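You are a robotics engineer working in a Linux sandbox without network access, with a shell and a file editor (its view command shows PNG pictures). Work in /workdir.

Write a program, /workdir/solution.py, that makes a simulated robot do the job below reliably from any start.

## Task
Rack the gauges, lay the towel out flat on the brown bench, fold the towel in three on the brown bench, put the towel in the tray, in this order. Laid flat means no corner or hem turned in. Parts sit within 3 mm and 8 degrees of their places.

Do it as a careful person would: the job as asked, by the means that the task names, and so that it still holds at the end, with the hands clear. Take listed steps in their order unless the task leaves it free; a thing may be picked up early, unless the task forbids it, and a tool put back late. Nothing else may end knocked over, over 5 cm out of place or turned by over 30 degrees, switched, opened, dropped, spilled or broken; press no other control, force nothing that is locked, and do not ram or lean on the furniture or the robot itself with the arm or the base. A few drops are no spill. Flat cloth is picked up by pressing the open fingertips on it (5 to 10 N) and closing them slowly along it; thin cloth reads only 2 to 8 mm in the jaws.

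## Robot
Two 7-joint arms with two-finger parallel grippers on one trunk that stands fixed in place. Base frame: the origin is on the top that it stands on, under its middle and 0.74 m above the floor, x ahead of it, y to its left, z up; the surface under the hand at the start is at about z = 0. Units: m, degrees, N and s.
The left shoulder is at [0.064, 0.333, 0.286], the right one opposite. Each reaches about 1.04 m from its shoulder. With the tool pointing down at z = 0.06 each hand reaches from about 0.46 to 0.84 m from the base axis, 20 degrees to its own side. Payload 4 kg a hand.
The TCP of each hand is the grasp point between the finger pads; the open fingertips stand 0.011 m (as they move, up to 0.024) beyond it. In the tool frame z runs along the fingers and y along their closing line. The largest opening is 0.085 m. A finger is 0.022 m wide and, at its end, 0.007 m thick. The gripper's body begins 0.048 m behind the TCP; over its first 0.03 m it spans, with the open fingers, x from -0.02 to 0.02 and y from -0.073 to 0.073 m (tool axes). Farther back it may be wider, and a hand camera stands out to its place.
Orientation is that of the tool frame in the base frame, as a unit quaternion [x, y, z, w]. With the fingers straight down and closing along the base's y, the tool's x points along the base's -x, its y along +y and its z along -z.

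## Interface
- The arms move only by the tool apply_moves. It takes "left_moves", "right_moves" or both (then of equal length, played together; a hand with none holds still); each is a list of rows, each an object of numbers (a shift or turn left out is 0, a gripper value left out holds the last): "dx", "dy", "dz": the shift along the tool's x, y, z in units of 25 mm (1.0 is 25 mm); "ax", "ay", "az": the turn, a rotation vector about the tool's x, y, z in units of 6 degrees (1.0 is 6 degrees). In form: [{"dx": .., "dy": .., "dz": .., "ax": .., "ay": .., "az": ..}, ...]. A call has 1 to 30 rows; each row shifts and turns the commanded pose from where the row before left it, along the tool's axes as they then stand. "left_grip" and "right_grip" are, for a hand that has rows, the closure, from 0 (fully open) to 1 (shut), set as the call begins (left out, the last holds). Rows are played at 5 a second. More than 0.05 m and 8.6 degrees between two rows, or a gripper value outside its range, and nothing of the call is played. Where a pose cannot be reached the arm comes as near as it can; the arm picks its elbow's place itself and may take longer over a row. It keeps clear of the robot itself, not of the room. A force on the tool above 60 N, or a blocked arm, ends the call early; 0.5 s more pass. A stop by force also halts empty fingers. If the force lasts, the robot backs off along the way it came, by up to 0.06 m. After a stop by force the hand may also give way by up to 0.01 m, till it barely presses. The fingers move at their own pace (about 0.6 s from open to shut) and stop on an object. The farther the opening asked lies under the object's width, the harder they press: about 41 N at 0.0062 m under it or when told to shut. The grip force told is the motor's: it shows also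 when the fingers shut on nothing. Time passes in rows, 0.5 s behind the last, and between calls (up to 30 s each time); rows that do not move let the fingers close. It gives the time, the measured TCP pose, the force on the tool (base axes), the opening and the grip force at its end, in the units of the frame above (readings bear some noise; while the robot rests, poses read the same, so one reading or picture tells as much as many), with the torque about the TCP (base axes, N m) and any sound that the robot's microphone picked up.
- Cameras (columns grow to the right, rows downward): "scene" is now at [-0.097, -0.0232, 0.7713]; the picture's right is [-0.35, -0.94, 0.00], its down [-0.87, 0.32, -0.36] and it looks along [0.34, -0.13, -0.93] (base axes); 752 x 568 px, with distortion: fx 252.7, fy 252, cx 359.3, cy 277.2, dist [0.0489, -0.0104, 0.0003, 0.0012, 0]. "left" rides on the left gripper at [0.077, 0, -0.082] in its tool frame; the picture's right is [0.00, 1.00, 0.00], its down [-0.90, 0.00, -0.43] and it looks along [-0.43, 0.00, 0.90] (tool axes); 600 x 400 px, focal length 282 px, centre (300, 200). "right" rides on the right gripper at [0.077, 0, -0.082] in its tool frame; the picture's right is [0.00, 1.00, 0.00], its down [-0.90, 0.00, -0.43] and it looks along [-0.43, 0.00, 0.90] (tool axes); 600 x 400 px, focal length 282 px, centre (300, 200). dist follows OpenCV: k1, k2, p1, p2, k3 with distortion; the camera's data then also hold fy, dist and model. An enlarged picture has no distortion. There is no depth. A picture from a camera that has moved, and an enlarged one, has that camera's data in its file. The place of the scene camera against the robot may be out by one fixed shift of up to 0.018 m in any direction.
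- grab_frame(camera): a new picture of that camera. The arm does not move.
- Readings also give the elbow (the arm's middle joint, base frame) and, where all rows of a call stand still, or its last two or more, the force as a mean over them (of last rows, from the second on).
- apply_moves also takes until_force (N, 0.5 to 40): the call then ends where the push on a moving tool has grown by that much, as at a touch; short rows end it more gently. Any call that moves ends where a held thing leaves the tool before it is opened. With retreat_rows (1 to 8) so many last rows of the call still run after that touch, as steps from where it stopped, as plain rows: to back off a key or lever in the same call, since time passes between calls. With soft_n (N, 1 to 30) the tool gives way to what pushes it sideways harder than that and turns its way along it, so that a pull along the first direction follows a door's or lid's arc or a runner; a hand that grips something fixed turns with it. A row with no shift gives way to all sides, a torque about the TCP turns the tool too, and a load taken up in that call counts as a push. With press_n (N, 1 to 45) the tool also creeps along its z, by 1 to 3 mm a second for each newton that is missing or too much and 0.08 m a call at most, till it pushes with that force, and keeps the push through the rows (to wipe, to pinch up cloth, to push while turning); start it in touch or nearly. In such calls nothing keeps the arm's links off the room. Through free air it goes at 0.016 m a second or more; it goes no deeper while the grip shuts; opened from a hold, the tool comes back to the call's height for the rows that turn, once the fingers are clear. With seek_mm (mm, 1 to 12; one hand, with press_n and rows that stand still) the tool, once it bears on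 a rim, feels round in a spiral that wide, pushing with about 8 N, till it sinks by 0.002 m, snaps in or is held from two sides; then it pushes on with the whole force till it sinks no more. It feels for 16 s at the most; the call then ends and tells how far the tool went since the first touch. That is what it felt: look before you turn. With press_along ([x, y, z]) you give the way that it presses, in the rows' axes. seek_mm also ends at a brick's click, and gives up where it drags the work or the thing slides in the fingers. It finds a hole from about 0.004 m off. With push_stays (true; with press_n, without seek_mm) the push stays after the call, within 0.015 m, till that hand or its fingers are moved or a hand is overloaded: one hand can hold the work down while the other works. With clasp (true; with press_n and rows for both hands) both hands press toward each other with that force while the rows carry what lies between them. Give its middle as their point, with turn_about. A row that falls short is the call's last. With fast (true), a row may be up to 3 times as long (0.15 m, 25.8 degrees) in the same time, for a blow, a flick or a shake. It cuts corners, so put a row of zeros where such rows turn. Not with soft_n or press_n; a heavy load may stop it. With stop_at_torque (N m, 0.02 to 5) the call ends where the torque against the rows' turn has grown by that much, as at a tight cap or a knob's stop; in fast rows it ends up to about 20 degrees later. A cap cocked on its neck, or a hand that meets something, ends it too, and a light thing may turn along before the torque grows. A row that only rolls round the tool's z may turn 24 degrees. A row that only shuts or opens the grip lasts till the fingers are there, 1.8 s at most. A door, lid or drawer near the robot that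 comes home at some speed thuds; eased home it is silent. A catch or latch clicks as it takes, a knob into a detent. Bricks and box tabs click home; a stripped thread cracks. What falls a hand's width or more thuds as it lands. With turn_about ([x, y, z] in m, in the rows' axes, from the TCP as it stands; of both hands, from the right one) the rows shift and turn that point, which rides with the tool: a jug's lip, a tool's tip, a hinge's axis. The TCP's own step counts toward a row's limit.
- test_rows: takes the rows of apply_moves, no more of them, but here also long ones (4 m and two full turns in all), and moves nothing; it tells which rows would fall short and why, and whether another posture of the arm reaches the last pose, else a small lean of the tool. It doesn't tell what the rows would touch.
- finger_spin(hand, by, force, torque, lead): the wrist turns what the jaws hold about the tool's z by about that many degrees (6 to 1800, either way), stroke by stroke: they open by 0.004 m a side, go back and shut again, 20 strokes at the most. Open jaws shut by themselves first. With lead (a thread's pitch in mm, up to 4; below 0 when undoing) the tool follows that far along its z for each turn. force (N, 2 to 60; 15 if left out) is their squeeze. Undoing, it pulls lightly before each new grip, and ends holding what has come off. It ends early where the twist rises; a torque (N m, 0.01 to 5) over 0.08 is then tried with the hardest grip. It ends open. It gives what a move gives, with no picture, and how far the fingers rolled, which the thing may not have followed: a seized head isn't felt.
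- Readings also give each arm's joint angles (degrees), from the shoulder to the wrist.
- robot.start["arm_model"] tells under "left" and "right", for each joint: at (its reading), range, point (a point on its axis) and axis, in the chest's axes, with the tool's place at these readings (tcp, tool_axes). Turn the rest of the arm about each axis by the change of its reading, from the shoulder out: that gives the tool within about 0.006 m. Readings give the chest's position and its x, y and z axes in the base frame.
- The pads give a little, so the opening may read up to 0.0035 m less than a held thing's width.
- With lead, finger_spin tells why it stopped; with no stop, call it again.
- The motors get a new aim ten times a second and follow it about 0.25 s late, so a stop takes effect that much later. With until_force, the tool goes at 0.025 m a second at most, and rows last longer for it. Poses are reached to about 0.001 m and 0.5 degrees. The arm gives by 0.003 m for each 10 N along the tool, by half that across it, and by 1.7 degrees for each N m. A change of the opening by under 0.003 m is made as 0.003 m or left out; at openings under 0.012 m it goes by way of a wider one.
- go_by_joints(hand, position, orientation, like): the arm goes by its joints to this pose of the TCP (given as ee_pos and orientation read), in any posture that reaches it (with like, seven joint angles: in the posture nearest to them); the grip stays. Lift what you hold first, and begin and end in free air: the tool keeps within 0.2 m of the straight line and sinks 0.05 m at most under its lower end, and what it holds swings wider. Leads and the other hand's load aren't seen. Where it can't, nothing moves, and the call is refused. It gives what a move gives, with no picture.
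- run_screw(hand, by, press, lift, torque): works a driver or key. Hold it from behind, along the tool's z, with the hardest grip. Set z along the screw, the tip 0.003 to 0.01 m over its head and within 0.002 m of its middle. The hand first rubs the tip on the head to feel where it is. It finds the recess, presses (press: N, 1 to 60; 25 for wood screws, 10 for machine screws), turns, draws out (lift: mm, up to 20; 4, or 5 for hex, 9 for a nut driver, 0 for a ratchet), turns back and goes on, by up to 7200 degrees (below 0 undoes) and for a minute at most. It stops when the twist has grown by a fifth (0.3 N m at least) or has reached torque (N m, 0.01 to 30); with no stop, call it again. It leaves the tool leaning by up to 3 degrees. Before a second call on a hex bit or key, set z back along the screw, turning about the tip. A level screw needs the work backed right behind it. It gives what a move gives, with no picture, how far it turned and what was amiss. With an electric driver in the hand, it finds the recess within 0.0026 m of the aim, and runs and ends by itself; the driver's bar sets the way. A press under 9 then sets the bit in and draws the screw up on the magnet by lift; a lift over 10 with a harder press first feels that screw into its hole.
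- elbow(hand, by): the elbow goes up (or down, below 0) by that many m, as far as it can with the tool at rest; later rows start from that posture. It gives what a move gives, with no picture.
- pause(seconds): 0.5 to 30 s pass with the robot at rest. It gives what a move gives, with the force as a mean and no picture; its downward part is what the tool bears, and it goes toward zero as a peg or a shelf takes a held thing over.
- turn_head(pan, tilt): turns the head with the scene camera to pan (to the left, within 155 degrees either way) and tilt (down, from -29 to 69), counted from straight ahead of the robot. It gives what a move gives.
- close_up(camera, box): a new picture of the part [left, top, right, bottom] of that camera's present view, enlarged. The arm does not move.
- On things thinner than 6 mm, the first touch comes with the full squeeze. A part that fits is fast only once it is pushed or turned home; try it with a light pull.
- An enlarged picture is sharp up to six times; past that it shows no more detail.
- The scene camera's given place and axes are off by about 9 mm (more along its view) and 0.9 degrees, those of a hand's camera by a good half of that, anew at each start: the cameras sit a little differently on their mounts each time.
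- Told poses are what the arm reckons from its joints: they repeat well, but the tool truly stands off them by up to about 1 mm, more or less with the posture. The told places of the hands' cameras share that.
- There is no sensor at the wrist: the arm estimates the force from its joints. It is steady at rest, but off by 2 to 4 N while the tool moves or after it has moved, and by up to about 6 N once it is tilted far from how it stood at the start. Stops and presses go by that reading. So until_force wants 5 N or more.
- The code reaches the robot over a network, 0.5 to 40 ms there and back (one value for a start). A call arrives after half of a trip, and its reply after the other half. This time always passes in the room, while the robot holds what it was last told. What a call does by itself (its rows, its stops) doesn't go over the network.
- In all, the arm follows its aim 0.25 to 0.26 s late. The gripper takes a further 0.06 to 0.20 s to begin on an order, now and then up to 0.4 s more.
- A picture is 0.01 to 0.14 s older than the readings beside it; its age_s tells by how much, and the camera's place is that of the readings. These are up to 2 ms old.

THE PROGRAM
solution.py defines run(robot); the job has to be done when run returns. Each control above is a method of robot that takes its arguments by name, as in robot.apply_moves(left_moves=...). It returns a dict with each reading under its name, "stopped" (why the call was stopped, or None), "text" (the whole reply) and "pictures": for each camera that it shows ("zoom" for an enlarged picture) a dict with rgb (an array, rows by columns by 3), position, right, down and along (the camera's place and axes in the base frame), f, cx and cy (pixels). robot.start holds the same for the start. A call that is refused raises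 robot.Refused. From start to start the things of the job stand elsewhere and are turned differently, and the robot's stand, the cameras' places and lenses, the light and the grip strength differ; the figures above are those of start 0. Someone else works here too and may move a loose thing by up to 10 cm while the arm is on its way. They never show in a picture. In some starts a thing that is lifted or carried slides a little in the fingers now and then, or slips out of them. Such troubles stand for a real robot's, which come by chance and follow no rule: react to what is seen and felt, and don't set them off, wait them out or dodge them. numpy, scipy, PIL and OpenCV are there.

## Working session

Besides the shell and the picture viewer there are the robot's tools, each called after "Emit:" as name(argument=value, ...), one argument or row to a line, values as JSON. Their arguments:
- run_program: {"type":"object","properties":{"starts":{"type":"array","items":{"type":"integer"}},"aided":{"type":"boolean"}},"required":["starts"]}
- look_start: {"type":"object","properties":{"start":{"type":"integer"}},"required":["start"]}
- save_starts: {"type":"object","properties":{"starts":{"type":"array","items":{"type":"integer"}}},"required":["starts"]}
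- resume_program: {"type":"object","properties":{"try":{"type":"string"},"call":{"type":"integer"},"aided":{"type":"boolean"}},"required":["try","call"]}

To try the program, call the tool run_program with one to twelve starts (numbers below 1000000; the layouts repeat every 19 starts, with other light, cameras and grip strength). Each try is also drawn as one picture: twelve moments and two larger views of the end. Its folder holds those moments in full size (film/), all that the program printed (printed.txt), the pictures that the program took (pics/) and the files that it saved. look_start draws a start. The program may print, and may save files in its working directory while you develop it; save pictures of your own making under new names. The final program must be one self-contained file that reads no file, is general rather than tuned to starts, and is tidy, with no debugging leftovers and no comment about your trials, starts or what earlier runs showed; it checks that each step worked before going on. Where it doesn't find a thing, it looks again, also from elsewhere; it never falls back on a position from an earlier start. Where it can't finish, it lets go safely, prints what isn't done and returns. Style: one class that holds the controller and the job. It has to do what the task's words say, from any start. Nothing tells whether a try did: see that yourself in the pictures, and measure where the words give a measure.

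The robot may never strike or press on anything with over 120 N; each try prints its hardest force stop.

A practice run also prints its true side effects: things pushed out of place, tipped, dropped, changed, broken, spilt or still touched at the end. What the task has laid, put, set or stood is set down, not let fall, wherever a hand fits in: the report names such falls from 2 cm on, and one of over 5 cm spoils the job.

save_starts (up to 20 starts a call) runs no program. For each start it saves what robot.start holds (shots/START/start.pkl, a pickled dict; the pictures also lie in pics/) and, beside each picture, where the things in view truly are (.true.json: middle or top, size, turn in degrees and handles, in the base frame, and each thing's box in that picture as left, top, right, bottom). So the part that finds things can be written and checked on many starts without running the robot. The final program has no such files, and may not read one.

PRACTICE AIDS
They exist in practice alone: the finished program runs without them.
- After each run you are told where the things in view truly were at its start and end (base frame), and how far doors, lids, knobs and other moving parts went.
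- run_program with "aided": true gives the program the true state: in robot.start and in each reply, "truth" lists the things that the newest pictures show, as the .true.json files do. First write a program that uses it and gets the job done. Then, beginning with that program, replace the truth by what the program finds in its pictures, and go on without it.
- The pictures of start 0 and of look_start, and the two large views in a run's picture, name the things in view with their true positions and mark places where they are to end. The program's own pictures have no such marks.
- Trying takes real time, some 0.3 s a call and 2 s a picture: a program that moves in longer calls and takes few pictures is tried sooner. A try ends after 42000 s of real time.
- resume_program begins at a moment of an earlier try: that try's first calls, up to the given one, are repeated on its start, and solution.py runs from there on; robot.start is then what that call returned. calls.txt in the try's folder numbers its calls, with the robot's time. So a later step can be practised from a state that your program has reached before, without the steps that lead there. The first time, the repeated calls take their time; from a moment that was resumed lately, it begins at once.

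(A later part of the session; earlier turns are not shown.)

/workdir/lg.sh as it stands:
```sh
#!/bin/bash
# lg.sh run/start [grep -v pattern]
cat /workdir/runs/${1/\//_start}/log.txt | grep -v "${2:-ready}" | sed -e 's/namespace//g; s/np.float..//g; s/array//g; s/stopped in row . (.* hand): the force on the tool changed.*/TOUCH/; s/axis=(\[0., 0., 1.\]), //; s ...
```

View /workdir/v/sheet.png

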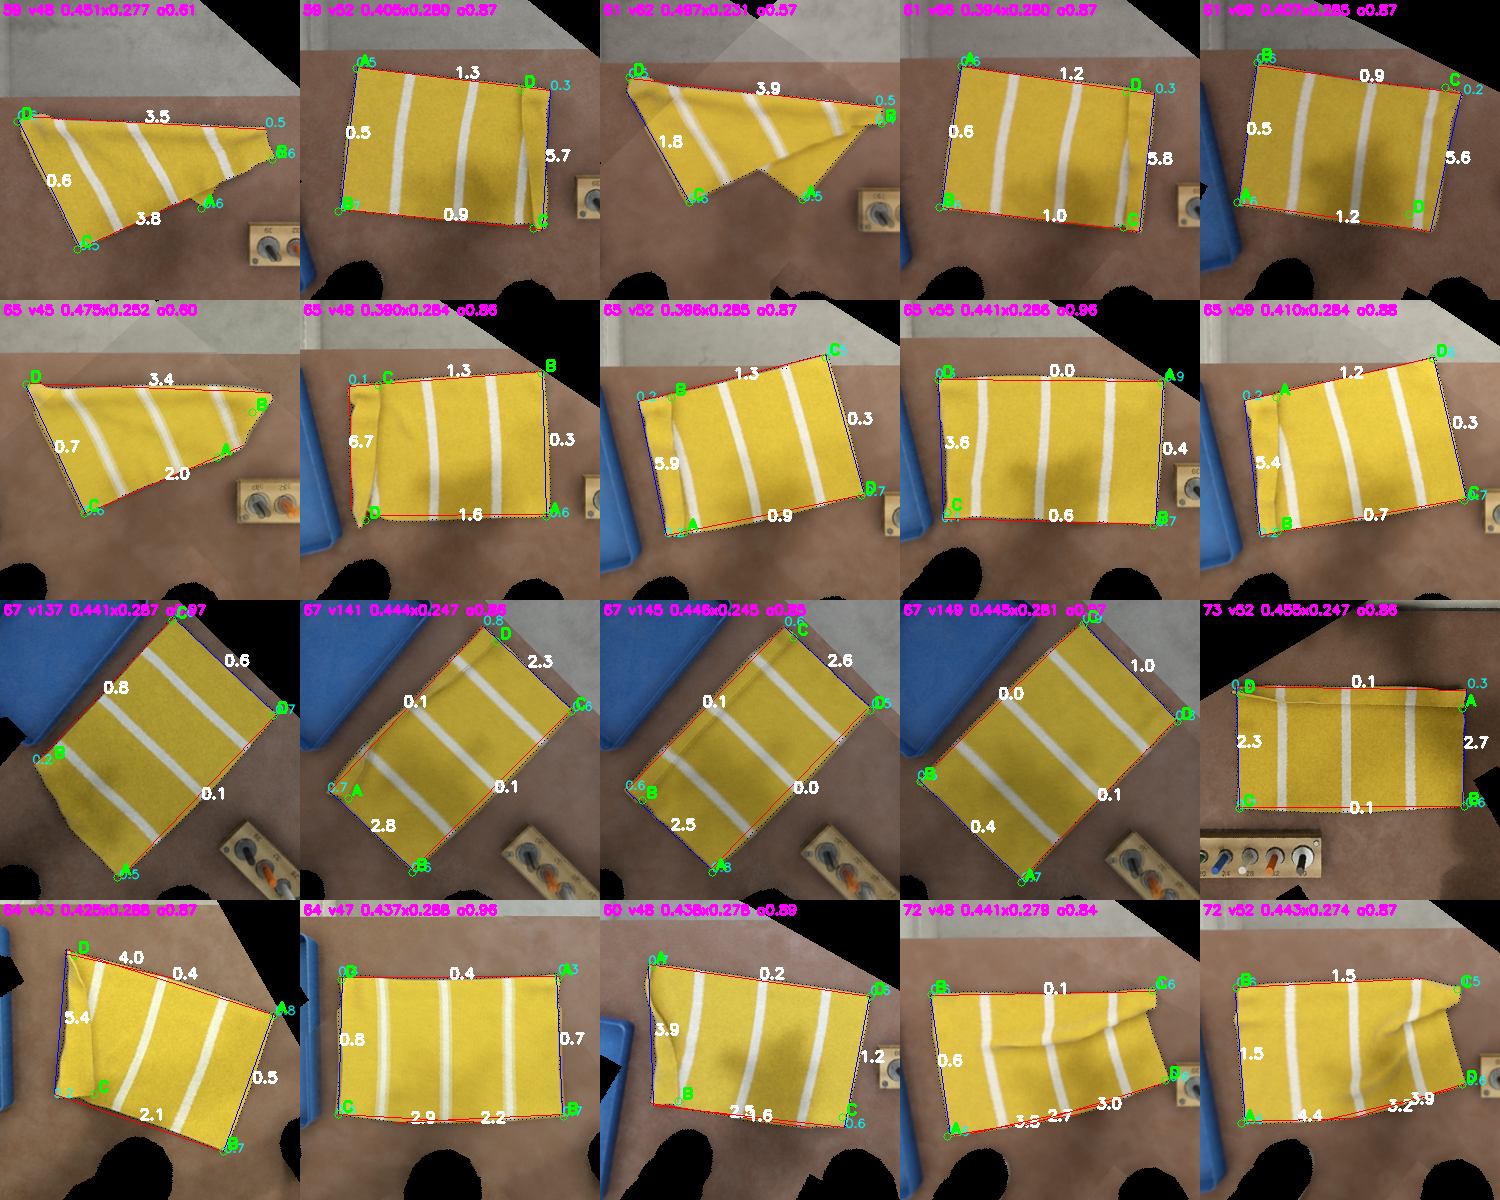

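```bash
cd /workdir && python3 t_seq.py 370 4 011/57:55,59 011/58:56,60 011/64:54,58 011/67:155,159 011/73:63,67 011/60:59,63; ./lg.sh 011/59 "choice\|TRUE\|ready" | sed -n '/c214/,/c252/p' | cut -c1-260; grep -h "out of reach\|left hand" runs/011_start59/log.txt runs/011_start61/log.txt runs/011_start62/log.txt | cut -c1-420
```

```text
[394s c214 v52] towel [0.329 0.15 ] 84 [0.404 0.28 ] 0.867 2
[394s c214 v52] laying 0.28 (['right', 'left'], ([0.314, 0.162]), -90) 15.1
[394s c214 v52] laying 0.44 (['right', 'left'], ([0.314, 0.198]), 0) 11.0
[394s c214 v52] laying 0.44 (['left', 'right'], ([0.278, 0.174]), 180) 21.6
[394s c214 v52] chosen 1.1 0.44 True [('right', 270), ('left', 68)]
[413s c220 v53] sight right [-0.001 0.002] 0.001 157
[413s c221 v54] sight left [-0.002 0.004] 0.000 157
[418s c224 v54] touch [(([-0.000, -0.000, 0.001]), ([0.3, 2.1, 1.8])), (([ 0.000, 0.000, -0.000]), ([0. , 0.9, 5.1]))]
[422s c226 v54] pinched [(0.004, 27.4), (0.004, 26.8)]
[425s c227 v54] laid [(0.004, ([-0.1, 4.2, -0.2])), (0.004, ([ 5.7, -1.2, 0.3]))] [([0.099, 0.023, 0.336]), ([0.105, 0.389, 0.337])]
[426s c228 v54] !! None ["left hand out of reach, approached as far as the arm can: row 1 (row 1: the arm would meet the robot's body; short by 0.008 m and 2.0 degrees)"]
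[426s c228 v54] laid [(0.004, ([-0.2, 9.2, 3.1])), (0.004, ([ 4.8, -0.3, 11. ]))] [([0.098, 0.026, 0.313]), ([0.106 , 0.39 , 0.320])]
[426s c229 v54] !! None ["left hand out of reach, approached as far as the arm can: row 1 (row 1: the arm would meet the robot's body; short by 0.038 m and 0.0 degrees)"]
[428s c230 v54] !! None ["left hand out of reach, approached as far as the arm can: row 1 (row 1: the arm would meet the robot's body; short by 0.04 m and 0.0 degrees)"]
[432s c232 v54] !! stopped in row 1 (left hand): the arm was blocked (arm near the robot's body)
[472s c252 v59] towel [0.124 0.240] 86 [0.453 0.145] 0.335 5
[104s w238 c55 v19] down [-0.0001  0.0001  0.0133] [0.2 0.3 1.1] stopped in row 1 (left hand): the force on the tool changed by as much as was asked; the commanded pose now lies on the row's line, as far along as the tool got
[138s w341 c72 v24] down [ 0.0003 -0.0002  0.    ] [1.  0.8 1.7] stopped in row 1 (left hand): the force on the tool changed by as much as was asked; the commanded pose now lies on the row's line, as far along as the tool got
[195s w484 c117 v36] down [ 0.     -0.0003 -0.0004] [ 0.  -0.7  1.1] stopped in row 1 (left hand): the force on the tool changed by as much as was asked; the commanded pose now lies on the row's line, as far along as the tool got
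[215s w542 c133 v40] down [ 0.0005 -0.0005  0.    ] [-0.9  0.4  2.7] stopped in row 1 (left hand): the force on the tool changed by as much as was asked; the commanded pose now lies on the row's line, as far along as the tool got
[311s w1006 c174 v46] taut [array([-0.1,  7.4,  0.4]), array([-0.4, -4.9, -0.6])] stopped in row 9 (left hand): the force on the tool changed by as much as was asked; the commanded pose now lies on the row's line, as far along as the tool got
[426s w1623 c228 v54] !! None ["left hand out of reach, approached as far as the arm can: row 1 (row 1: the arm would meet the robot's body; short by 0.008 m and 2.0 degrees)"]
[426s w1631 c229 v54] !! None ["left hand out of reach, approached as far as the arm can: row 1 (row 1: the arm would meet the robot's body; short by 0.038 m and 0.0 degrees)"]
[428s w1656 c230 v54] !! None ["left hand out of reach, approached as far as the arm can: row 1 (row 1: the arm would meet the robot's body; short by 0.04 m and 0.0 degrees)"]
[432s w1684 c232 v54] !! stopped in row 1 (left hand): the arm was blocked (arm near the robot's body); the commanded pose is now the measured one []
[89s w206 c39 v15] down [ 0.0003 -0.0004  0.001 ] [0.6 1.9 0.5] stopped in row 1 (left hand): the force on the tool changed by as much as was asked; the commanded pose now lies on the row's line, as far along as the tool got
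[107s w252 c55 v19] down [ 0.0005 -0.0003 -0.0001] [ 0.7  2.  -1. ] stopped in row 1 (left hand): the force on the tool changed by as much as was asked; the commanded pose now lies on the row's line, as far along as the tool got
[122s w289 c67 v22] !! joints stopped (left hand): the held thing left the tool; the commanded pose is now the measured one
[236s w585 c139 v42] down [ 0.0001  0.0001 -0.0004] [-0.7  1.7 -2.7] stopped in row 1 (left hand): the force on the tool changed by as much as was asked; the commanded pose now lies on the row's line, as far along as the tool got
[324s w808 c187 v54] down [ 0.0002 -0.0003 -0.0005] [0.2 1.6 0.7] stopped in row 1 (left hand): the force on the tool changed by as much as was asked; the commanded pose now lies on the row's line, as far along as the tool got
[647s w2399 c308 v71] !! None ['left hand out of reach, approached as far as the arm can: row 18 (row 18: the arm would meet the other arm; short by 0.023 m and 6.0 degrees)', 'right hand out of reach, approached as far as the arm can: row 18 (row 18: the arm would meet the other arm; short by 0.012 m and 6.0 degrees)']
[649s w2419 c309 v71] !! None ['left hand out of reach, approached as far as the arm can: row 1 (row 1: the arm would meet the other arm; short by 0.012 m and 4.0 degrees)']
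[86s w196 c37 v15] down [ 0.     -0.      0.0003] [-0.9  1.   0.4] stopped in row 1 (left hand): the force on the tool changed by as much as was asked; the commanded pose now lies on the row's line, as far along as the tool got
[106s w251 c52 v19] down [0.     0.0004 0.0006] [-1.6  0.3  0.1] stopped in row 1 (left hand): the force on the tool changed by as much as was asked; the commanded pose now lies on the row's line, as far along as the tool got
[122s w289 c64 v22] !! joints stopped (left hand): the held thing left the tool; the commanded pose is now the measured one
[207s w515 c105 v34] down [ 0.0005 -0.0004 -0.0005] [-0.7  2.2 -0.2] stopped in row 1 (left hand): the force on the tool changed by as much as was asked; the commanded pose now lies on the row's line, as far along as the tool got
[227s w569 c120 v38] down [-0.0003 -0.     -0.0005] [-2.   0.3  0.8] stopped in row 1 (left hand): the force on the tool changed by as much as was asked; the commanded pose now lies on the row's line, as far along as the tool got
[244s w610 c135 v42] down [0.     0.0006 0.0136] [-1.8  1.8 -2.1] stopped in row 1 (left hand): the force on the tool changed by as much as was asked; the commanded pose now lies on the row's line, as far along as the tool got
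[248s w620 c136 v42] !! stopped in row 2 (left hand): it sank and bears again, or is held from two sides; the commanded pose is now the measured one []
[310s w958 c156 v47] !! stopped in row 15 (left hand): the arm was blocked (arm near the other arm); the commanded pose is now the measured one []
[310s w958 c156 v47] taut [array([ 0.3, -0.7,  0.5]), array([-1. , -0.7, -1.8])] stopped in row 15 (left hand): the arm was blocked (arm near the other arm); the commanded pose is now the measured one
[320s w1069 c161 v47] !! None ['left hand out of reach, approached as far as the arm can: row 3 (row 3: the arm would meet the other arm; short by 0.011 m and 2.0 degrees)', 'right hand out of reach, approached as far as the arm can: row 3 (row 3: the arm would meet the other arm; short by 0.021 m and 3.0 degrees)']
```

View /workdir/v/sheet.png

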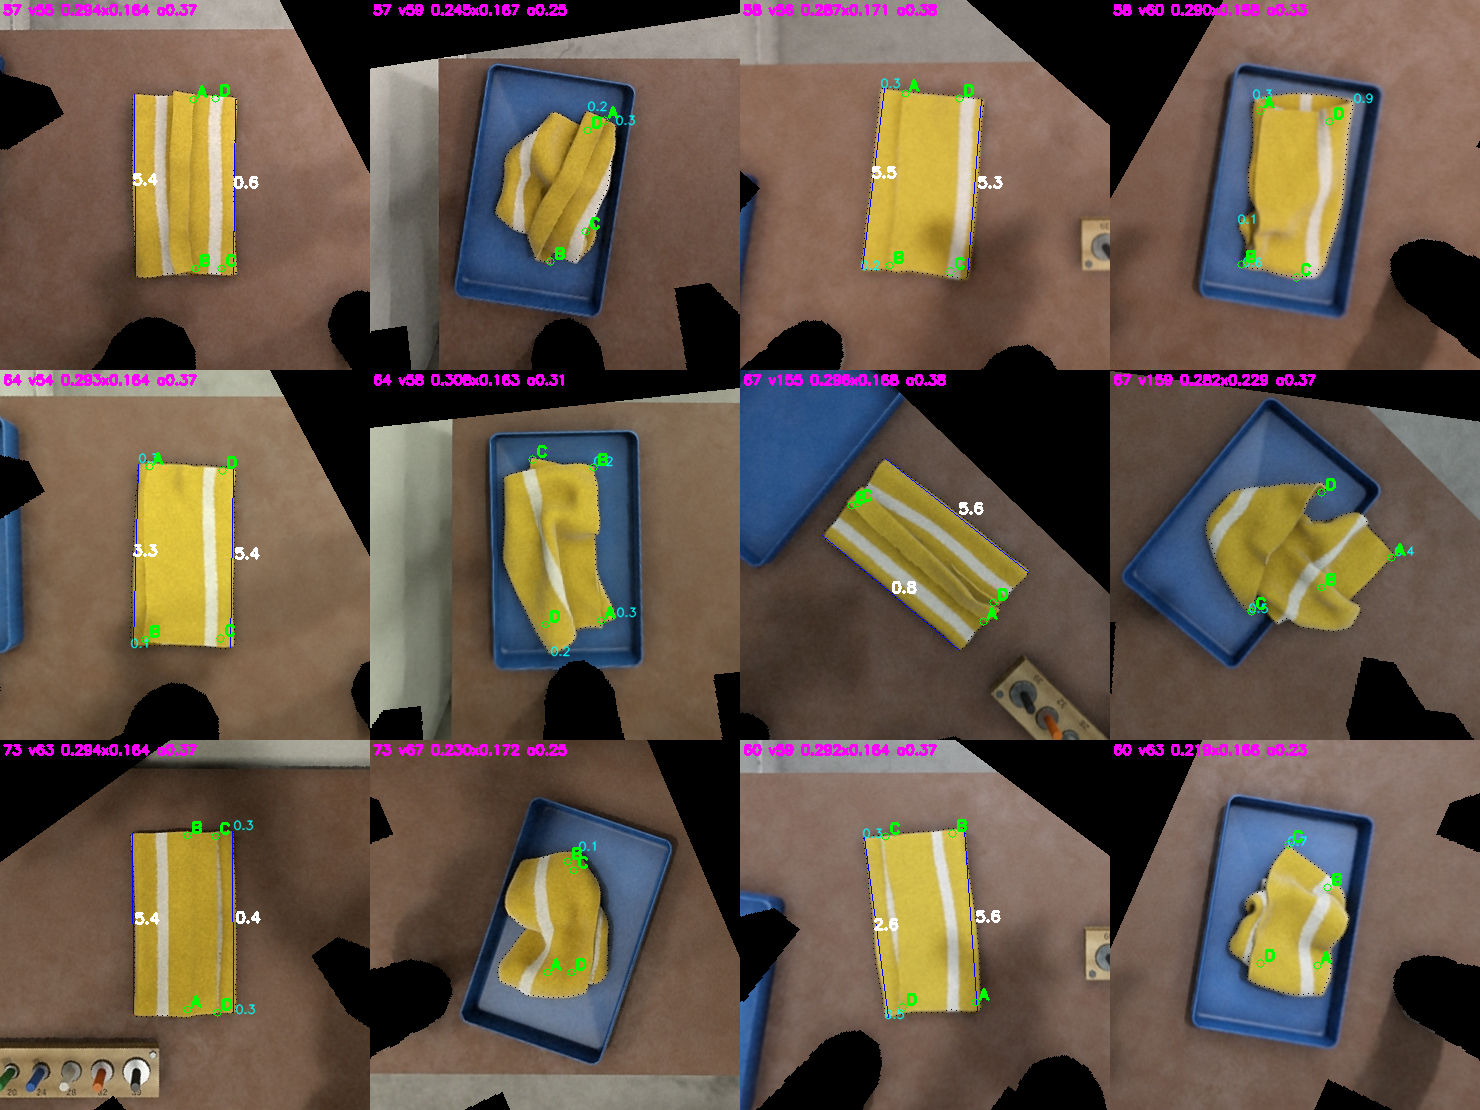

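```bash
cd /workdir && ./lg.sh 011/72 "TRUE\|ready" | sed -n '/c201/,/c255/p' | grep "choice\|laying\|chosen" | cut -c1-150 | head -30; cat src/50_gauges.py
```

```text
[391s c201 v48] choice 1.0 0.28 True [([0.393, 0.408]), ([0.160, 0.375])]
[391s c201 v48] laying 0.28 None 50
[391s c201 v48] choice 2.2 0.44 True [([0.401, 0.011]), ([0.393, 0.408 ])]
[391s c201 v48] laying 0.44 (['right', 'left'], ([0.278, 0.21 ]), 0) 5.9
[391s c201 v48] chosen 2.2 0.44 True [('right', 270), ('left', 90)]
[443s c227 v52] choice 1.5 0.44 True [([0.404, 0.082]), ([0.392, 0.401])]
[443s c227 v52] laying 0.44 (['left', 'right'], ([0.278, 0.21 ]), 180) 14.7
[443s c227 v52] choice 1.6 0.28 True [([0.375, 0.405]), ([0.165, 0.391])]
[443s c227 v52] laying 0.28 None 50
[443s c227 v52] choice 3.2 0.28 False [([0.388, 0.404]), ([0.166 , 0.392])]
[443s c227 v52] laying 0.28 None 50
[443s c227 v52] choice 3.2 0.44 False [([0.232, 0.005]), ([0.164, 0.391])]
[443s c227 v52] laying 0.44 (['right', 'left'], ([0.278, 0.21 ]), 0) 8.3
[443s c227 v52] choice 3.3 0.28 False [([0.233, 0.005]), ([0.393, 0.013])]
[443s c227 v52] laying 0.28 (['right', 'left'], ([0.278, 0.21 ]), 90) 14.6
[443s c227 v52] choice 3.5 0.521 False [([0.232, 0.005]), ([0.391, 0.402])]
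[443s c227 v52] laying 0.522 (['right', 'left'], ([0.374, 0.114]), 0) 4.4
[443s c227 v52] choice 3.7 0.44 True [([0.169, 0.247 ]), ([0.223, 0.031])]
[443s c227 v52] laying 0.44 (['left', 'right'], ([0.278, 0.21 ]), 180) 15.8
[443s c227 v52] choice 3.7 0.521 False [([0.164, 0.391]), ([0.393, 0.013])]
[443s c227 v52] laying 0.522 (['right', 'left'], ([0.374, 0.114]), 0) 6.5
[443s c227 v52] chosen 3.5 0.521 False [('right', 270), ('left', 90)]

    # ------------------------------------------------------------------ racking the gauges

    def hole(self, name):
        """Where the end of a racked gauge's plug belongs."""
        return self.at(self.rack.centre, HOLE_FLOOR) + self.turn(2, self.rack.angle) @ [HOLES[name], HOLE_LINE, 0]

    def racked(self):
        return {name for name, gauge in self.gauges.items()
                if gauge.axis[2] == 1 and np.linalg.norm(gauge.base - self.hole(name)) < 0.009}

    def obstacles(self, without=None):
        """Balls that cover the rack, the tray's rim and the gauges, without the tray or the gauge of that name."""
        balls = [[*(gauge.base + along * gauge.axis), radius] for name, gauge in self.gauges.items() if name != without
                 for along, radius in ((0.006, GAUGES[name] / 2), (0.025, 0.008), (0.039, 0.008), (0.053, 0.008))]
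        for box, z, radius, count in ((self.rack, -0.003, 0.02, 12), (self.tray, TRAY_HEIGHT - 0.007, 0.007, 24)):
            if box and without is not box:
                rim = self.laid(self.rectangle(box.size - 1.4 * radius, z, count=count), np.array([[*box.centre, box.angle]]))
                balls += [[*point, radius] for point in rim[0, :, 0]]
        return np.array(balls)

    def in_heap(self, gauge):
        return bool((np.linalg.norm(self.heap - gauge.base[:2], axis=1) < 0.022).any())

    def grips(self, gauge):
        """Poses in which the fingers can shut on a gauge's handle, one row of headings for each tilt."""
        if gauge.axis[2] > 0.8:
            headings, tilts = np.meshgrid(HEADINGS, np.array([0, 12, -12, 24, -24, 34, -34, 44, -42]) * DEG)
            return np.broadcast_to(gauge.base + (0.06 if self.in_heap(gauge) else 0.05) * gauge.axis,
                                   tilts.shape + (3,)), self.attitude(headings, tilts)
        tilts = np.tile(np.array([0, 15, 30, 40, 50, 60, -15, -30, -40])[:, None], 2) * DEG
        rotations = self.attitude(self.bearing(gauge.axis) + np.array([0, np.pi]), tilts)
        corner = TIP * rotations[..., 2] - 0.011 * np.sign(tilts)[..., None] * rotations[..., 0]
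        middle = gauge.base + 0.04 * gauge.axis
        floor = RACK_HEIGHT * (self.outside(self.rack, middle) < 0.015)
        positions = self.at(middle, max(floor + 0.0015, middle[2] - 0.012)) - corner
        return positions.reshape(-1, 1, 3), rotations.reshape(-1, 1, 3, 3)

    def hover(self, position):
        return self.at(position, np.maximum(position[..., 2] + 0.05, TRAVEL_HEIGHT))

    def grip_cost(self, hand, name, positions, rotations, opening):
        obstacles, other = self.obstacles(name), self.rest_pose(OTHER[hand])
        return (self.strain(hand, positions, rotations, opening, obstacles, other)
                + 0.5 * self.strain(hand, self.hover(positions), rotations, opening, obstacles, other))

    def plan_placing(self, hand, name, pose, gauge, goal, limit=50):
        """The cost and the best pose for putting a gauge, which the hand holds as it does at pose, on a goal.

        A gauge that isn't to stand is laid with its handle toward the shoulder, from where it is easy to take."""
        base, axis = (gauge.base - pose[0]) @ pose[1], gauge.axis @ pose[1]
        headings, tilt = HEADINGS, np.arctan2(axis[0], -axis[2])
        if not goal.standing:
            headings = self.bearing(goal.place - self.shoulder[hand]) + np.pi * (tilt > 0) + np.linspace(-0.4, 0.4, 5)
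            tilt -= np.copysign(np.pi / 2, tilt)
        rotations = self.attitude(headings, tilt)
        positions = goal.place + (not goal.standing) * GAUGES[name] / 2 * UP - rotations @ base
        way = np.abs(self.posture(hand, positions, rotations) - self.posture(hand, *pose)).max(-1)
        cost = self.grip_cost(hand, name, positions, rotations, 0.032) + 0.25 * way + 1.5 * abs(tilt)
        for index in np.argsort(cost)[:6]:
            if cost[index] < limit and abs(tilt) < 65 * DEG:
                start, end = (self.hover(pose[0]), pose[1]), (self.hover(positions[index]), rotations[index])
                if (lack := self.route(hand, start, end, self.rest_pose(OTHER[hand]))[1]) < 0.01:
                    return cost[index] + 100 * lack, (positions[index], rotations[index])
        return np.inf, None

    def plan_carry(self, name, gauge, goal):
        """The hand and its best pose for taking a gauge that is to go to a goal, or None."""
        options, (positions, rotations) = [], self.grips(gauge)
        for hand in HANDS:
            cost = self.grip_cost(hand, name, positions, rotations, 0.038)
            cost += 0.15 * np.abs(self.posture(hand, positions, rotations) - self.posture(hand, *self.aim[hand])).max(-1)
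            cost += min(self.tries[name], 3) * self.random.random(cost.shape)
            for side in (rotations[..., 0], rotations[..., 1], -rotations[..., 1]):
                beside = positions + 0.022 * side
                cost += 0.15 * (np.linalg.norm(beside[..., None, :2] - self.heap, axis=-1) < 0.016).sum(-1)
            options += [(cost[row, column], hand, (positions[row, column], rotations[row, column]))
                        for row, column in enumerate(cost.argmin(1))]
        best, limit = None, 50
        for cost, hand, pose in sorted(options, key=lambda option: option[0]):
            total = cost + self.plan_placing(hand, name, pose, gauge, goal, limit - cost)[0] if cost < limit else np.inf
            if total < limit:
                best, limit = (hand, pose), total
        return best

    def goals(self, name, lying):
        """Where a gauge may go, the best first: its hole, or in passing a roomy spot from where that can be reached."""
        home = Record(place=self.hole(name), standing=True, final=True)
        yield home
        places = self.at(self.cells(self.on_bench() & (np.indices(MAP.shape) % 20 == 0).all(0)), 0.0)
        things = np.concatenate([self.obstacles(name), self.fixed_balls(), np.c_[self.heap, 0 * self.heap]])
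        room = np.min([self.gap(np.c_[places, np.zeros(len(places))][:, None], things), self.free_space(places)], 0)
        reach = np.abs([np.linalg.norm(places[:, :2] - self.shoulder[hand][:2], axis=1) - 0.47 for hand in HANDS])
        places = places[np.argsort(reach.min(0) + 0.5 * reach.max(0) - 8 * np.minimum(room, 0.08))[:10]]
        for place in places:
            if self.plan_carry(name, Record(base=place, axis=UP), home):
                yield Record(place=place, standing=True, final=False)
        for place in places if lying else []:
            yield Record(place=place, standing=False, final=False)

    def check_gauge(self, hand, name, expected):
        """Look where a gauge is now, first as a whole and then closely."""
        gauge = self.find_gauge([self.picture(hand)], name, self.grid_around(expected.base, 0.14))
        if gauge:
            ends = gauge.base + np.array([[0], [GAUGE_HEIGHT]]) * gauge.axis
            gauge = self.fit_gauge([self.close_look(hand, ends[:, None] + 0.025 * self.shell())], name, gauge, 0.002)
        return gauge if gauge and gauge.score > 0.14 else None

    def holds_gauge(self, hand):
        return abs(self.width(hand) - 2 * HANDLE_RADIUS) < 0.004

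    def take_gauge(self, name, hand, pose):
        """Look at a gauge once more, grip it and lift it. Tells whether the hand now holds it."""
        expected, (position, rotation) = self.gauges.pop(name), pose
        self.note("take", name, hand, self.posture(hand, position, rotation) / DEG, np.arcsin(rotation[2, 0]) / DEG)
        self.rest([OTHER[hand]])
        self.rise([hand])
        gauge = self.travel({hand: (self.hover(position), rotation)}, 0.038) and self.check_gauge(hand, name, expected)
        self.note("seen", gauge)
        if not gauge or gauge.score < 0.3:
            self.misses.append((name, expected.base[:2]))
        if not gauge:
            return False
        self.gauges[name] = gauge
        if name in self.racked() or np.linalg.norm(gauge.base - expected.base) > 0.015 or gauge.axis @ expected.axis < 0.97:
            return False
        self.tries[name] += 1
        positions, rotations = (array.reshape(-1, *array.shape[2:]) for array in self.grips(gauge))
        best = (rotations * rotation).sum((1, 2)).argmax()
        position, rotation = positions[best], rotations[best]
        narrow = self.in_heap(gauge) and gauge.axis[2] == 1
        self.follow({hand: [(position + 0.05 * UP, rotation)]}, opening=0.021 if narrow else None)
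        self.follow({hand: [(position, rotation)]}, until_force=8)
        if self.pose(hand)[0][2] < position[2] + 0.006:
            self.hold([hand], opening=0.0)
            self.note("gripped", self.width(hand), self.force(hand), self.state[hand + "_grasp_force"])
        if self.holds_gauge(hand):
            self.held = (gauge.base - self.aim[hand][0]) @ rotation, gauge.axis @ rotation
            with_cloth = narrow and self.width(hand) > 2 * HANDLE_RADIUS + 0.001
            self.slip_out(hand, name)
            if with_cloth:
                self.follow({hand: [(self.aim[hand][0] - 0.008 * UP, rotation)]}, until_force=6)
                self.gauges[name] = Record(base=self.at(self.in_hand(hand).base, 0.0), axis=UP)
            else:
                self.rise([hand], step=0.015)
                if self.holds_gauge(hand):
                    return True
        self.hold([hand], opening=0.038)
        self.rise([hand])
        return False

    def slip_out(self, hand, name):
        """Draw a gauge sideways from under the towel, so that it doesn't lift a fold."""
        gauge = self.gauges[name]
        if self.in_heap(gauge):
            ways = 0.035 * self.at(self.unit(HEADINGS), 0.0) + 0.004 * UP
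            covered = (np.linalg.norm((gauge.base + ways)[:, None, :2] - self.heap, axis=-1) < 0.03).sum(1)
            plugs = np.c_[gauge.base + ways, np.full(len(ways), GAUGES[name] / 2)][:, None]
            cost = (0.2 * covered + 50 * (self.gap(plugs, self.obstacles(name)) < 0.005)
                    + self.grip_cost(hand, name, self.aim[hand][0] + ways, np.tile(self.aim[hand][1], (len(ways), 1, 1)), 0.02))
            if cost.min() < 50:
                self.shift([hand], ways[cost.argmin()], step=0.01)

    def in_hand(self, hand):
        position, rotation = self.aim[hand]
        return Record(base=position + rotation @ self.held[0], axis=rotation @ self.held[1])

    def measure_held(self, hand, name, view):
        """Find the gauge between the fingers, where it may have slid or swung. Tells by what angle it has."""
        position, rotation = self.pose(hand)
        middle = self.held[0] + 0.04 * self.held[1]
        start = np.array([middle[0], middle[1], middle[2], np.arctan2(self.held[1][0], -self.held[1][2])])

        def held(trials):
            axis = np.stack([np.sin(trials[:, 3]), 0 * trials[:, 3], -np.cos(trials[:, 3])], -1)
            return trials[:, :3] - 0.04 * axis, axis

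        def score(trials, reach):
            base, axis = held(trials)
            outline = self.gauge_outline(name, position + base @ rotation.T, axis @ rotation.T, view, True)
            return self.edge_score(view, outline, reach, False)

        for scale, needed in ((1, 0.48), (3, 0.52), (5, 0.55)):
            fit, quality = self.search(score, start, [0.0015 * scale, 0.0007, 0.0025 * scale, 0.05 * scale], 0.0015, 150 * scale)
            if quality > needed:
                break
        base, axis = held(np.array([start, fit]))
        rays = base[:, None] + np.array([[0], [GAUGE_HEIGHT]]) * axis[:, None] - CAMERA_PLACE
        shifts = np.diff(np.arctan2(rays[..., 0], rays[..., 2]), axis=0) * np.linalg.norm(rays[0], axis=-1)
        self.note("held", base[1] - base[0], shifts, round(fit[3] - start[3], 3), round(quality, 2), scale)
        if quality < needed or np.abs(shifts).max() < 0.0025:
            return 0.0
        self.held = base[1] * [1, 0, 1], axis[1]
        return abs(fit[3] - start[3])

    def look_past_gauge(self, hand, goal):
        gauge = self.in_hand(hand)
        points = np.array([goal + 0.015 * UP, gauge.base, gauge.base + 0.04 * gauge.axis])
        return self.close_look(hand, points[:, None] + 0.035 * self.shell(), 1.0)

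    def sight_hole(self, name, view):
        """Correct the rack's place by a picture from right over a gauge's hole."""
        outline = self.rack_outline() - [HOLES[name], HOLE_LINE, 0]
        fit, score = self.fit_outline([view], lambda trials: self.laid(outline, trials),
                                      [*self.hole(name)[:2], self.rack.angle], [0.003, 0.003, 0.01], 0.002)
        self.note("hole", fit[:2] - self.hole(name)[:2], round(score, 2))
        self.rack.centre = self.rack.centre + fit[:2] - self.hole(name)[:2]

    def put_gauge(self, hand, name, goal):
        """Put the held gauge down on a goal and let go. Tells whether it was let go."""
        _, pose = self.plan_placing(hand, name, self.aim[hand], self.in_hand(hand), goal)
        if not (pose and self.travel({hand: (self.hover(pose[0]), pose[1])}) and self.holds_gauge(hand)):
            return False
        view, rotation = self.look_past_gauge(hand, goal.place), pose[1]
        if self.measure_held(hand, name, view) > 3.5 * DEG:
            return False
        if goal.final:
            self.sight_hole(name, view)
        base = self.hole(name) if goal.final else goal.place + (not goal.standing) * GAUGES[name] / 2 * UP
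        position = base - rotation @ self.held[0]
        if self.follow({hand: [(position + 0.07 * UP, rotation), (position + 0.024 * UP, rotation)]}):
            self.follow({hand: [(position - 0.016 * UP, rotation)]}, until_force=10)
        self.note("down", self.pose(hand)[0] - position, self.force(hand), self.state["stopped"])
        if goal.final and self.holds_gauge(hand) and self.in_hand(hand).base[2] > base[2] + 0.006:
            self.hold([hand], 2, press_n=9, seek_mm=5, press_along=(-UP @ rotation).tolist())
            self.measure_held(hand, name, self.look_past_gauge(hand, base))
            self.note("seek", self.pose(hand)[0] - position, self.force(hand), self.state["stopped"])
        down = self.holds_gauge(hand) and self.in_hand(hand).base[2] < base[2] + (0.009 if goal.final else 0.006)
        if down:
            self.gauges[name] = Record(base=base, axis=UP if goal.standing else self.in_hand(hand).axis)
            self.hold([hand], opening=0.032)
        self.rise([hand], step=0.025)
        return down

    def check_racked(self, name, views):
        """Forget a racked gauge's place if the views show its hole without it."""
        gauge = self.fit_gauge(views, name, Record(base=self.hole(name), axis=UP), 0.003)
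        self.note("racked?", name, gauge.base - self.hole(name), round(gauge.score, 2))
        in_sight = max(self.sample(view, view.free, gauge.base + np.linspace(0.02, 0.06, 5)[:, None] * UP).min() for view in views)
        if in_sight and (gauge.score < 0.15 or np.linalg.norm(gauge.base - self.hole(name)) > 0.012):
            del self.gauges[name]

    def rack_gauge(self, name):
        """One attempt at taking a gauge to its hole, or to a spot from where that can be done."""
        gauge = self.gauges[name]
        lying = gauge.axis[2] < 0.8
        plans = ((self.plan_carry(name, gauge, goal), goal) for goal in self.goals(name, lying))
        plan, planned = next((pair for pair in plans if pair[0]), (None, None))
        self.note("plan", name, planned)
        if not plan:
            self.misses.append((name, self.gauges.pop(name).base[:2]))
        if not (plan and self.take_gauge(name, *plan)):
            return
        hand = plan[0]
        for goal in chain([planned] * 3, self.goals(name, lying)):
            if self.put_gauge(hand, name, goal):
                if goal.final:
                    self.check_racked(name, [self.close_look(hand, goal.place + 0.03 * UP + 0.04 * self.shell())])
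                return
            if not self.holds_gauge(hand):
                self.gauges = {other: self.gauges[other] for other in self.racked()}
                return
        self.require(False, f"the {name} gauge can't be put down anywhere")

    def rack_gauges(self):
        """Rack the gauges: first those whose holes are hemmed in by the robot, last those that the towel touches."""
        def rank(name):
            nearest = np.linalg.norm(self.fixed_balls()[:, :3] - self.hole(name), axis=1).min()
            return self.missed(name, self.gauges[name].base), self.in_heap(self.gauges[name]), nearest

        idle_surveys = 0
        for _ in range(45):
            if loose := set(self.gauges) - self.racked():
                self.rack_gauge(min(sorted(loose), key=rank))
            elif len(self.racked()) == len(GAUGES) or idle_surveys == 3:
                break
            else:
                self.survey()
                idle_surveys += set(self.gauges) == self.racked()
        self.require(len(self.racked()) == len(GAUGES), "not racked: " + ", ".join(sorted(set(GAUGES) - self.racked())))

    @staticmethod
    def require(condition, reason):
        if not condition:
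            raise RuntimeError(reason)

    def note(self, *words):
        pass
```

```bash
cd /workdir && W=150 ./lg.sh 011/67 "TRUE\|ready" | awk '/GAUGES/{exit} {print}' | grep -n "green\|!!\|put\|lay" | cut -c1-170 | head -60
```

```text
18:[87s c40 v16] plan green (place=([ 0.018, -0.243, 0.006 ]), standing=True, final=True)
19:[87s c40 v16] take green left [ -61.101 56.986 68.427 -29.214 45.524 -102.044] -24.0
22:[102s c48 v18] !! refused go_by_joints it found no way there; nothing moved ('left', ([ 0.018, -0.243, 0.14 ]), (-0.029), (0.093), 'travel', 'put_gaug
23:[102s c48 v18] !! refused go_by_joints it found no way there; nothing moved ('left', ([ 0.018, -0.243, 0.14 ]), (-0.029), (0.093), 'travel', 'put_gaug
24:[102s c48 v18] !! refused go_by_joints it found no way there; nothing moved ('left', ([ 0.018, -0.243, 0.14 ]), (-0.029), (0.093), 'travel', 'put_gaug
25:[102s c48 v18] !! refused go_by_joints it found no way there; nothing moved ('left', ([ 0.018, -0.243, 0.14 ]), (-0.029), (0.093), 'travel', 'put_gaug
28:[140s c54 v19] plan green (place=([ 0.018, -0.243, 0.006 ]), standing=True, final=True)
29:[140s c54 v19] take green left [-34.497 50.615 83.774 -32.745 48.558 -71.864] -24.0
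32:[158s c65 v21] !! joints stopped (left hand): the held thing left the tool
37:[182s c78 v26] plan green (place=([ 0.018, -0.243, 0.006 ]), standing=True, final=True)
38:[182s c78 v26] take green right [ 57.123 62.751 70.212 -21.615 82.247 155.204] 39.999
47:[232s c96 v31] !! stopped in row 2 (left hand): it sank and bears again, or is held from two sides
75:[293s c147 v45] plan green (place=([-0.19, 0.07, 0. ]), standing=True, final=False)
76:[293s c147 v45] take green right [ 23.053 41.486 124.538 89.081 27.047 28.878] -29.999
78:[320s c151 v47] plan green (place=([ 0.019, -0.243, 0.006 ]), standing=True, final=True)
79:[320s c151 v47] take green right [ 59.378 80.631 43.488 -25.739 110.650 155.471] 59.999
80:[326s c152 v47] !! refused go_by_joints it found no way there; nothing moved ('right', ([ 0.391, -0.015, 0.14 ]), (-0.036), (0.093), 'travel', 'take_g
86:[352s c166 v52] plan green (place=([-0.23, 0.03, 0. ]), standing=True, final=False)
87:[352s c166 v52] take green right [ 52.675 56.680 77.979 -15.993 72.184 -23.076] -29.999
92:[411s c181 v55] plan green (place=([ 0.019, -0.243, 0.006 ]), standing=True, final=True)
93:[411s c181 v55] take green right [147.957 48.159 107.464 -61.3 49.410 -32.754 ] -42.0
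99:[442s c195 v60] plan green (place=([ 0.019, -0.243, 0.006 ]), standing=True, final=True)
100:[442s c195 v60] take green right [140.774 40.514 121.484 -85.739 30.754 -33.444] -34.0
106:[465s c207 v65] plan green (place=([ 0.019, -0.243, 0.006 ]), standing=True, final=True)
107:[465s c207 v65] take green right [139.630 40.404 121.904 -87.316 30.386 -32.877] -34.0
113:[489s c219 v70] plan green (place=([ 0.019, -0.243, 0.006 ]), standing=True, final=True)
114:[489s c219 v70] take green right [140.858 47.002 100.803 -44.634 50.748 -42.022 ] -34.0
120:[512s c231 v75] plan green (place=([-0.27, -0.01, 0. ]), standing=False, final=False)
121:[512s c231 v75] take green right [125.625 43.860 100.056 0. 36.082 104.754] 0.0
127:[553s c243 v80] plan green (place=([ 0.019, -0.243, 0.006 ]), standing=True, final=True)
128:[553s c243 v80] take green right [144.761 50.788 98.997 -49.510 57.161 -34.887] -42.0
134:[576s c255 v85] plan green (place=([-0.27, -0.01, 0. ]), standing=False, final=False)
135:[576s c255 v85] take green left [-135.643 37.438 117.503 0. 25.058 -156.743] 0.0
141:[619s c267 v90] plan green (place=([-0.27, -0.01, 0. ]), standing=False, final=False)
142:[619s c267 v90] take green left [-135.845 37.664 116.843 0. 25.492 -157.248] 0.0
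148:[662s c279 v95] plan green (place=([-0.27, -0.01, 0. ]), standing=False, final=False)
149:[662s c279 v95] take green left [-135.429 37.297 117.915 0. 24.787 -155.712] 0.0
155:[706s c291 v100] plan green (place=([-0.27, -0.01, 0. ]), standing=False, final=False)
156:[706s c291 v100] take green left [-135.871 37.582 117.081 0. 25.336 -158.374] 0.0
162:[748s c303 v105] plan green (place=([ 0.45, -0.09, 0. ]), standing=True, final=False)
163:[748s c303 v105] take green right [ 91.136 63.476 96.714 62.469 67.836 -159.695] 59.999
165:[788s c308 v107] plan green (place=([-0.27, -0.01, 0. ]), standing=False, final=False)
166:[788s c308 v107] take green left [-135.593 60.018 77.507 1.446 82.455 1.52 ] -39.999
172:[835s c322 v112] plan green (place=([ 0.019, -0.243, 0.006 ]), standing=True, final=True)
173:[835s c322 v112] take green right [145.285 44.897 120.153 -85.199 41.017 -22.591] -42.0
179:[860s c334 v117] plan green (place=([ 0.45, -0.09, 0. ]), standing=True, final=False)
180:[860s c334 v117] take green right [ 91.036 63.598 96.166 61.847 68.197 -159.382] 59.999
182:[900s c339 v119] plan green (place=([-0.27, -0.01, 0. ]), standing=False, final=False)
183:[900s c339 v119] take green left [-134.164 36.324 120.821 0. 22.854 -3.097] 0.0
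189:[950s c353 v124] plan green (place=([ 0.019, -0.243, 0.006 ]), standing=True, final=True)
190:[950s c353 v124] take green right [144.814 50.837 98.847 -49.426 57.247 -34.957] -42.0
196:[973s c365 v129] plan green (place=([-0.27, -0.01, 0. ]), standing=False, final=False)
197:[973s c365 v129] take green right [125.703 43.909 99.930 0. 36.159 104.903] 0.0
```

```bash
cd /workdir && W=210 ./lg.sh 011/67 "TRUE\|ready" | sed -n '1p;18,45p;60,112p' | cut -c1-200; cat src/40_find.py | sed -n '/def set_bench/,/def survey/p'
```

```text
[0s c0 v0] variant 0.028 False
[87s c40 v16] plan green (place=([ 0.018, -0.243, 0.006 ]), standing=True, final=True)
[87s c40 v16] take green left [ -61.101 56.986 68.427 -29.214 45.524 -102.044] -24.0
[95s c44 v18] seen (base=([ 0.286 , -0.310, 0. ]), score=(0.601))
[100s c47 v18] gripped 0.013 [-0.8 -0.7 -0.4] 36.7
[102s c48 v18] !! refused go_by_joints it found no way there; nothing moved ('left', ([ 0.018, -0.243, 0.14 ]), (-0.029), (0.093), 'travel', 'put_gauge')
[102s c48 v18] !! refused go_by_joints it found no way there; nothing moved ('left', ([ 0.018, -0.243, 0.14 ]), (-0.029), (0.093), 'travel', 'put_gauge')
[102s c48 v18] !! refused go_by_joints it found no way there; nothing moved ('left', ([ 0.018, -0.243, 0.14 ]), (-0.029), (0.093), 'travel', 'put_gauge')
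[102s c48 v18] !! refused go_by_joints it found no way there; nothing moved ('left', ([ 0.018, -0.243, 0.14 ]), (-0.029), (0.093), 'travel', 'put_gauge')
[134s c50 v19] held [-0.001 0.000 0.001] [[-0.000 -0. ]] -0.03 0.58 1
[137s c52 v19] down [0.000 0.000 0.000] [-0.5 -0.9 -2.1] TOUCH
[140s c54 v19] plan green (place=([ 0.018, -0.243, 0.006 ]), standing=True, final=True)
[140s c54 v19] take green left [-34.497 50.615 83.774 -32.745 48.558 -71.864] -24.0
[150s c60 v21] seen (base=([ 0.451, -0.089, 0. ]), score=(0.593))
[155s c63 v21] gripped 0.013 [ 0.4 0.1 -0.4] 36.5
[158s c65 v21] !! joints stopped (left hand): the held thing left the tool
[182s c78 v26] floor [-0.702 -0.711] [[-0.09, 2424.0]]
[182s c78 v26] floor [ 0.711 -0.702] []
[182s c78 v26] floor [0.702 0.711] []
[182s c78 v26] floor [-0.711 0.702] [[0.17, 3593.0], [0.13, 4544.0], [0.0, 2473.0]]
[182s c78 v26] plan green (place=([ 0.018, -0.243, 0.006 ]), standing=True, final=True)
[182s c78 v26] take green right [ 57.123 62.751 70.212 -21.615 82.247 155.204] 39.999
[198s c82 v28] seen (base=([ 0.391, 0.006 , -0.005]), axis=([-0.026, -0.985, 0.169]), score=(0.472))
[198s c82 v28] plan blue (place=([ 0.05 , -0.212, 0.006 ]), standing=True, final=True)
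[198s c82 v28] take blue left [-52.483 61.484 57.802 -23.287 71.878 -57.967] -24.0
[213s c87 v30] seen (base=([ 0.329, -0.214, 0. ]), score=(0.568))
[218s c90 v30] gripped 0.013 [-1.9 1.1 -0.9] 36.8
[222s c93 v31] held [-0.001 0.000 0.001] [[-0.001 -0.000]] -0.005 0.6 1
[222s c93 v31] hole [-0.000 -0.000] 0.38
[258s c117 v37] take black left [-67.962 49.631 79.571 0. 50.797 -75.462] 0.0
[260s c121 v39] seen (base=([ 0.267, -0.191, 0. ]), score=(0.571))
[265s c124 v39] gripped 0.013 [ 0.1 -0.5 -0.1] 36.6
[269s c127 v40] held [-0.000 0.000 -0.000] [[-0.000 -0.001 ]] -0.003 0.59 1
[269s c127 v40] hole [ 0.000 -0.000] 0.34
[272s c129 v40] down [-0.000 0.000 -0.000] [-0.6 -1.3 -4.7] TOUCH
[275s c132 v41] racked? black [-0.000 -0.000 0. ] 0.57
[275s c132 v41] plan orange (place=([ 0.115, -0.147, 0.006 ]), standing=True, final=True)
[275s c132 v41] take orange left [ -72.921 54.876 68.952 -14.162 52.784 -102.161] -12.0
[278s c136 v43] seen (base=([ 0.183, -0.290, 0. ]), score=(0.616))
[283s c139 v43] gripped 0.013 [ 0.8 -0.7 -0.7] 37.1
[287s c142 v44] held [-0.001 0.000 0.001] [[-0.000 -0.000]] -0.024 0.58 1
[287s c142 v44] hole [-0.000 0.000] 0.39
[290s c144 v44] down [-0.000 -0. 0.000] [-0.5 0.7 -0.2] TOUCH
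[293s c147 v45] racked? orange [ 0.000 -0.000 0. ] 0.57
[293s c147 v45] plan green (place=([-0.19, 0.07, 0. ]), standing=True, final=False)
[293s c147 v45] take green right [ 23.053 41.486 124.538 89.081 27.047 28.878] -29.999
[320s c151 v47] seen (base=([ 0.388, -0.070, 0.012]), axis=([ 0.045, 0.994 , -0.099]), score=(0.465))
[320s c151 v47] plan green (place=([ 0.019, -0.243, 0.006 ]), standing=True, final=True)
[320s c151 v47] take green right [ 59.378 80.631 43.488 -25.739 110.650 155.471] 59.999
[326s c152 v47] !! refused go_by_joints it found no way there; nothing moved ('right', ([ 0.391, -0.015, 0.14 ]), (-0.036), (0.093), 'travel', 'take_gauge')
[326s c152 v47] seen False
[352s c166 v52] floor [-0.701 -0.712] [[-0.05, 2278.0]]
[352s c166 v52] floor [ 0.712 -0.701] []
[352s c166 v52] floor [0.701 0.712] []
[352s c166 v52] floor [-0.712 0.701] [[0.19, 3627.0], [0.1, 5067.0], [0.07, 2749.0]]
[352s c166 v52] plan green (place=([-0.23, 0.03, 0. ]), standing=True, final=False)
[352s c166 v52] take green right [ 52.675 56.680 77.979 -15.993 72.184 -23.076] -29.999
[372s c170 v54] seen (base=([ 0.388, -0.069, 0.011]), axis=([ 0.064, 0.995, -0.073 ]), score=(0.375))
[378s c173 v54] gripped 0.013 [ 1.2 -1.5 1.4] 36.1
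[406s c177 v55] held [-0.003 -0.000 0.002] [[-0.001 -0.001]] 0.003 0.5 1
[408s c179 v55] down [-0. 0.000 0.002] [0.2 0.3 0.4] TOUCH
[411s c181 v55] plan green (place=([ 0.019, -0.243, 0.006 ]), standing=True, final=True)
[411s c181 v55] take green right [147.957 48.159 107.464 -61.3 49.410 -32.754 ] -42.0
[411s c181 v55] seen False
[442s c195 v60] floor [-0.705 -0.708] [[-0.0, 2462.0]]
[442s c195 v60] floor [ 0.708 -0.705] []
[442s c195 v60] floor [0.705 0.708] []
[442s c195 v60] floor [-0.708 0.705] [[0.12, 4644.0], [0.12, 3654.0], [0.0, 2637.0]]
[442s c195 v60] plan green (place=([ 0.019, -0.243, 0.006 ]), standing=True, final=True)
[442s c195 v60] take green right [140.774 40.514 121.484 -85.739 30.754 -33.444] -34.0
[442s c195 v60] seen False
[465s c207 v65] floor [-0.700 -0.713] [[-0.09, 2375.0]]
[465s c207 v65] floor [ 0.713 -0.700] []
[465s c207 v65] floor [0.700 0.713] []
[465s c207 v65] floor [-0.713 0.700] [[0.11, 3610.0], [0.1, 4793.0], [0.01, 2500.0]]
[465s c207 v65] plan green (place=([ 0.019, -0.243, 0.006 ]), standing=True, final=True)
[465s c207 v65] take green right [139.630 40.404 121.904 -87.316 30.386 -32.877] -34.0
[465s c207 v65] seen False
[489s c219 v70] floor [-0.705 -0.708] [[0.01, 2500.0]]
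[489s c219 v70] floor [ 0.708 -0.705] []
[489s c219 v70] floor [0.705 0.708] []
[489s c219 v70] floor [-0.708 0.705] [[0.13, 4778.0], [0.11, 3663.0], [-0.05, 2743.0]]
    def set_bench(self, bench, views=()):
        """Take this outline for the bench. No wall stands at an edge beyond which a hand has been or the floor shows."""
        self.bench, axes = bench, self.turn(2, bench.angle)[:2, :2]
        reach = np.tile(bench.size / 2, (2, 1))
        for side, axis in product((0, 1), (0, 1)):
            outward = (2 * side - 1) * axes[:, axis]
            middle = bench.centre + reach[side, axis] * outward
            if self.sees_floor(views, middle, outward):
                self.free_air.append(middle + 0.2 * outward)
            reach[side, axis] += max(0.2 if ((np.array(self.free_air) - middle) @ outward).max() > 0.06 else -0.01,
                                     ((self.feet()[:, :2] - middle) @ outward).max() + 0.08)
        self.room = Record(centre=bench.centre + axes @ (reach[1] - reach[0]) / 2, angle=bench.angle, size=reach.sum(0))
        for hand in HANDS:
            swings = np.sign(self.shoulder[hand][1]) * np.array([35, 24, 12]) * DEG
            self.rest_swing[hand] = next((swing for swing in swings
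                                          if self.overhang(hand, *self.rest_pose(hand, swing)) < -0.05), 0.0)

    def look_round(self, hand, swing, height):
        """A picture of the bench from above, with the arm swung to this angle or as far as there is room."""
        for share in (1, 0.7, 0.45):
            goal = self.viewpoint(hand, self.shoulder[hand][:2] + 0.32 * self.unit(share * swing * DEG), height)
            fits = swing == 0 or self.overhang(hand, *goal) < -0.02
            if fits and self.clearance(hand, *goal, OPENING) > 0.01 and self.travel({hand: goal}, OPENING):
                return [self.picture(hand)]
        return []

    def get_ready(self):
        """Bring the hands round, check their cameras and find the bench."""
        for hand in HANDS * 2:
            if hand not in self.mount and self.jump(hand, self.rest_pose(hand)):
                self.calibrate(hand)
        self.require(len(self.mount) == 2, "a hand can't be brought over the bench")
        views = [self.picture(hand) for hand in HANDS]
        for hand in HANDS:
            self.jump(hand, (self.aim[hand][0], self.attitude(np.sign(self.shoulder[hand][1]) * 100 * DEG)))
            views.append(self.picture(hand))
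        for pan in (0, -40, 40):
            self.call("turn_head", pan=pan, tilt=69)
            if bench := self.find_bench(self.picture("scene")):
                return self.set_bench(self.fit_bench(views, bench, 0.025), views)
        self.require(False, "the bench isn't in sight")

    def survey(self):
```

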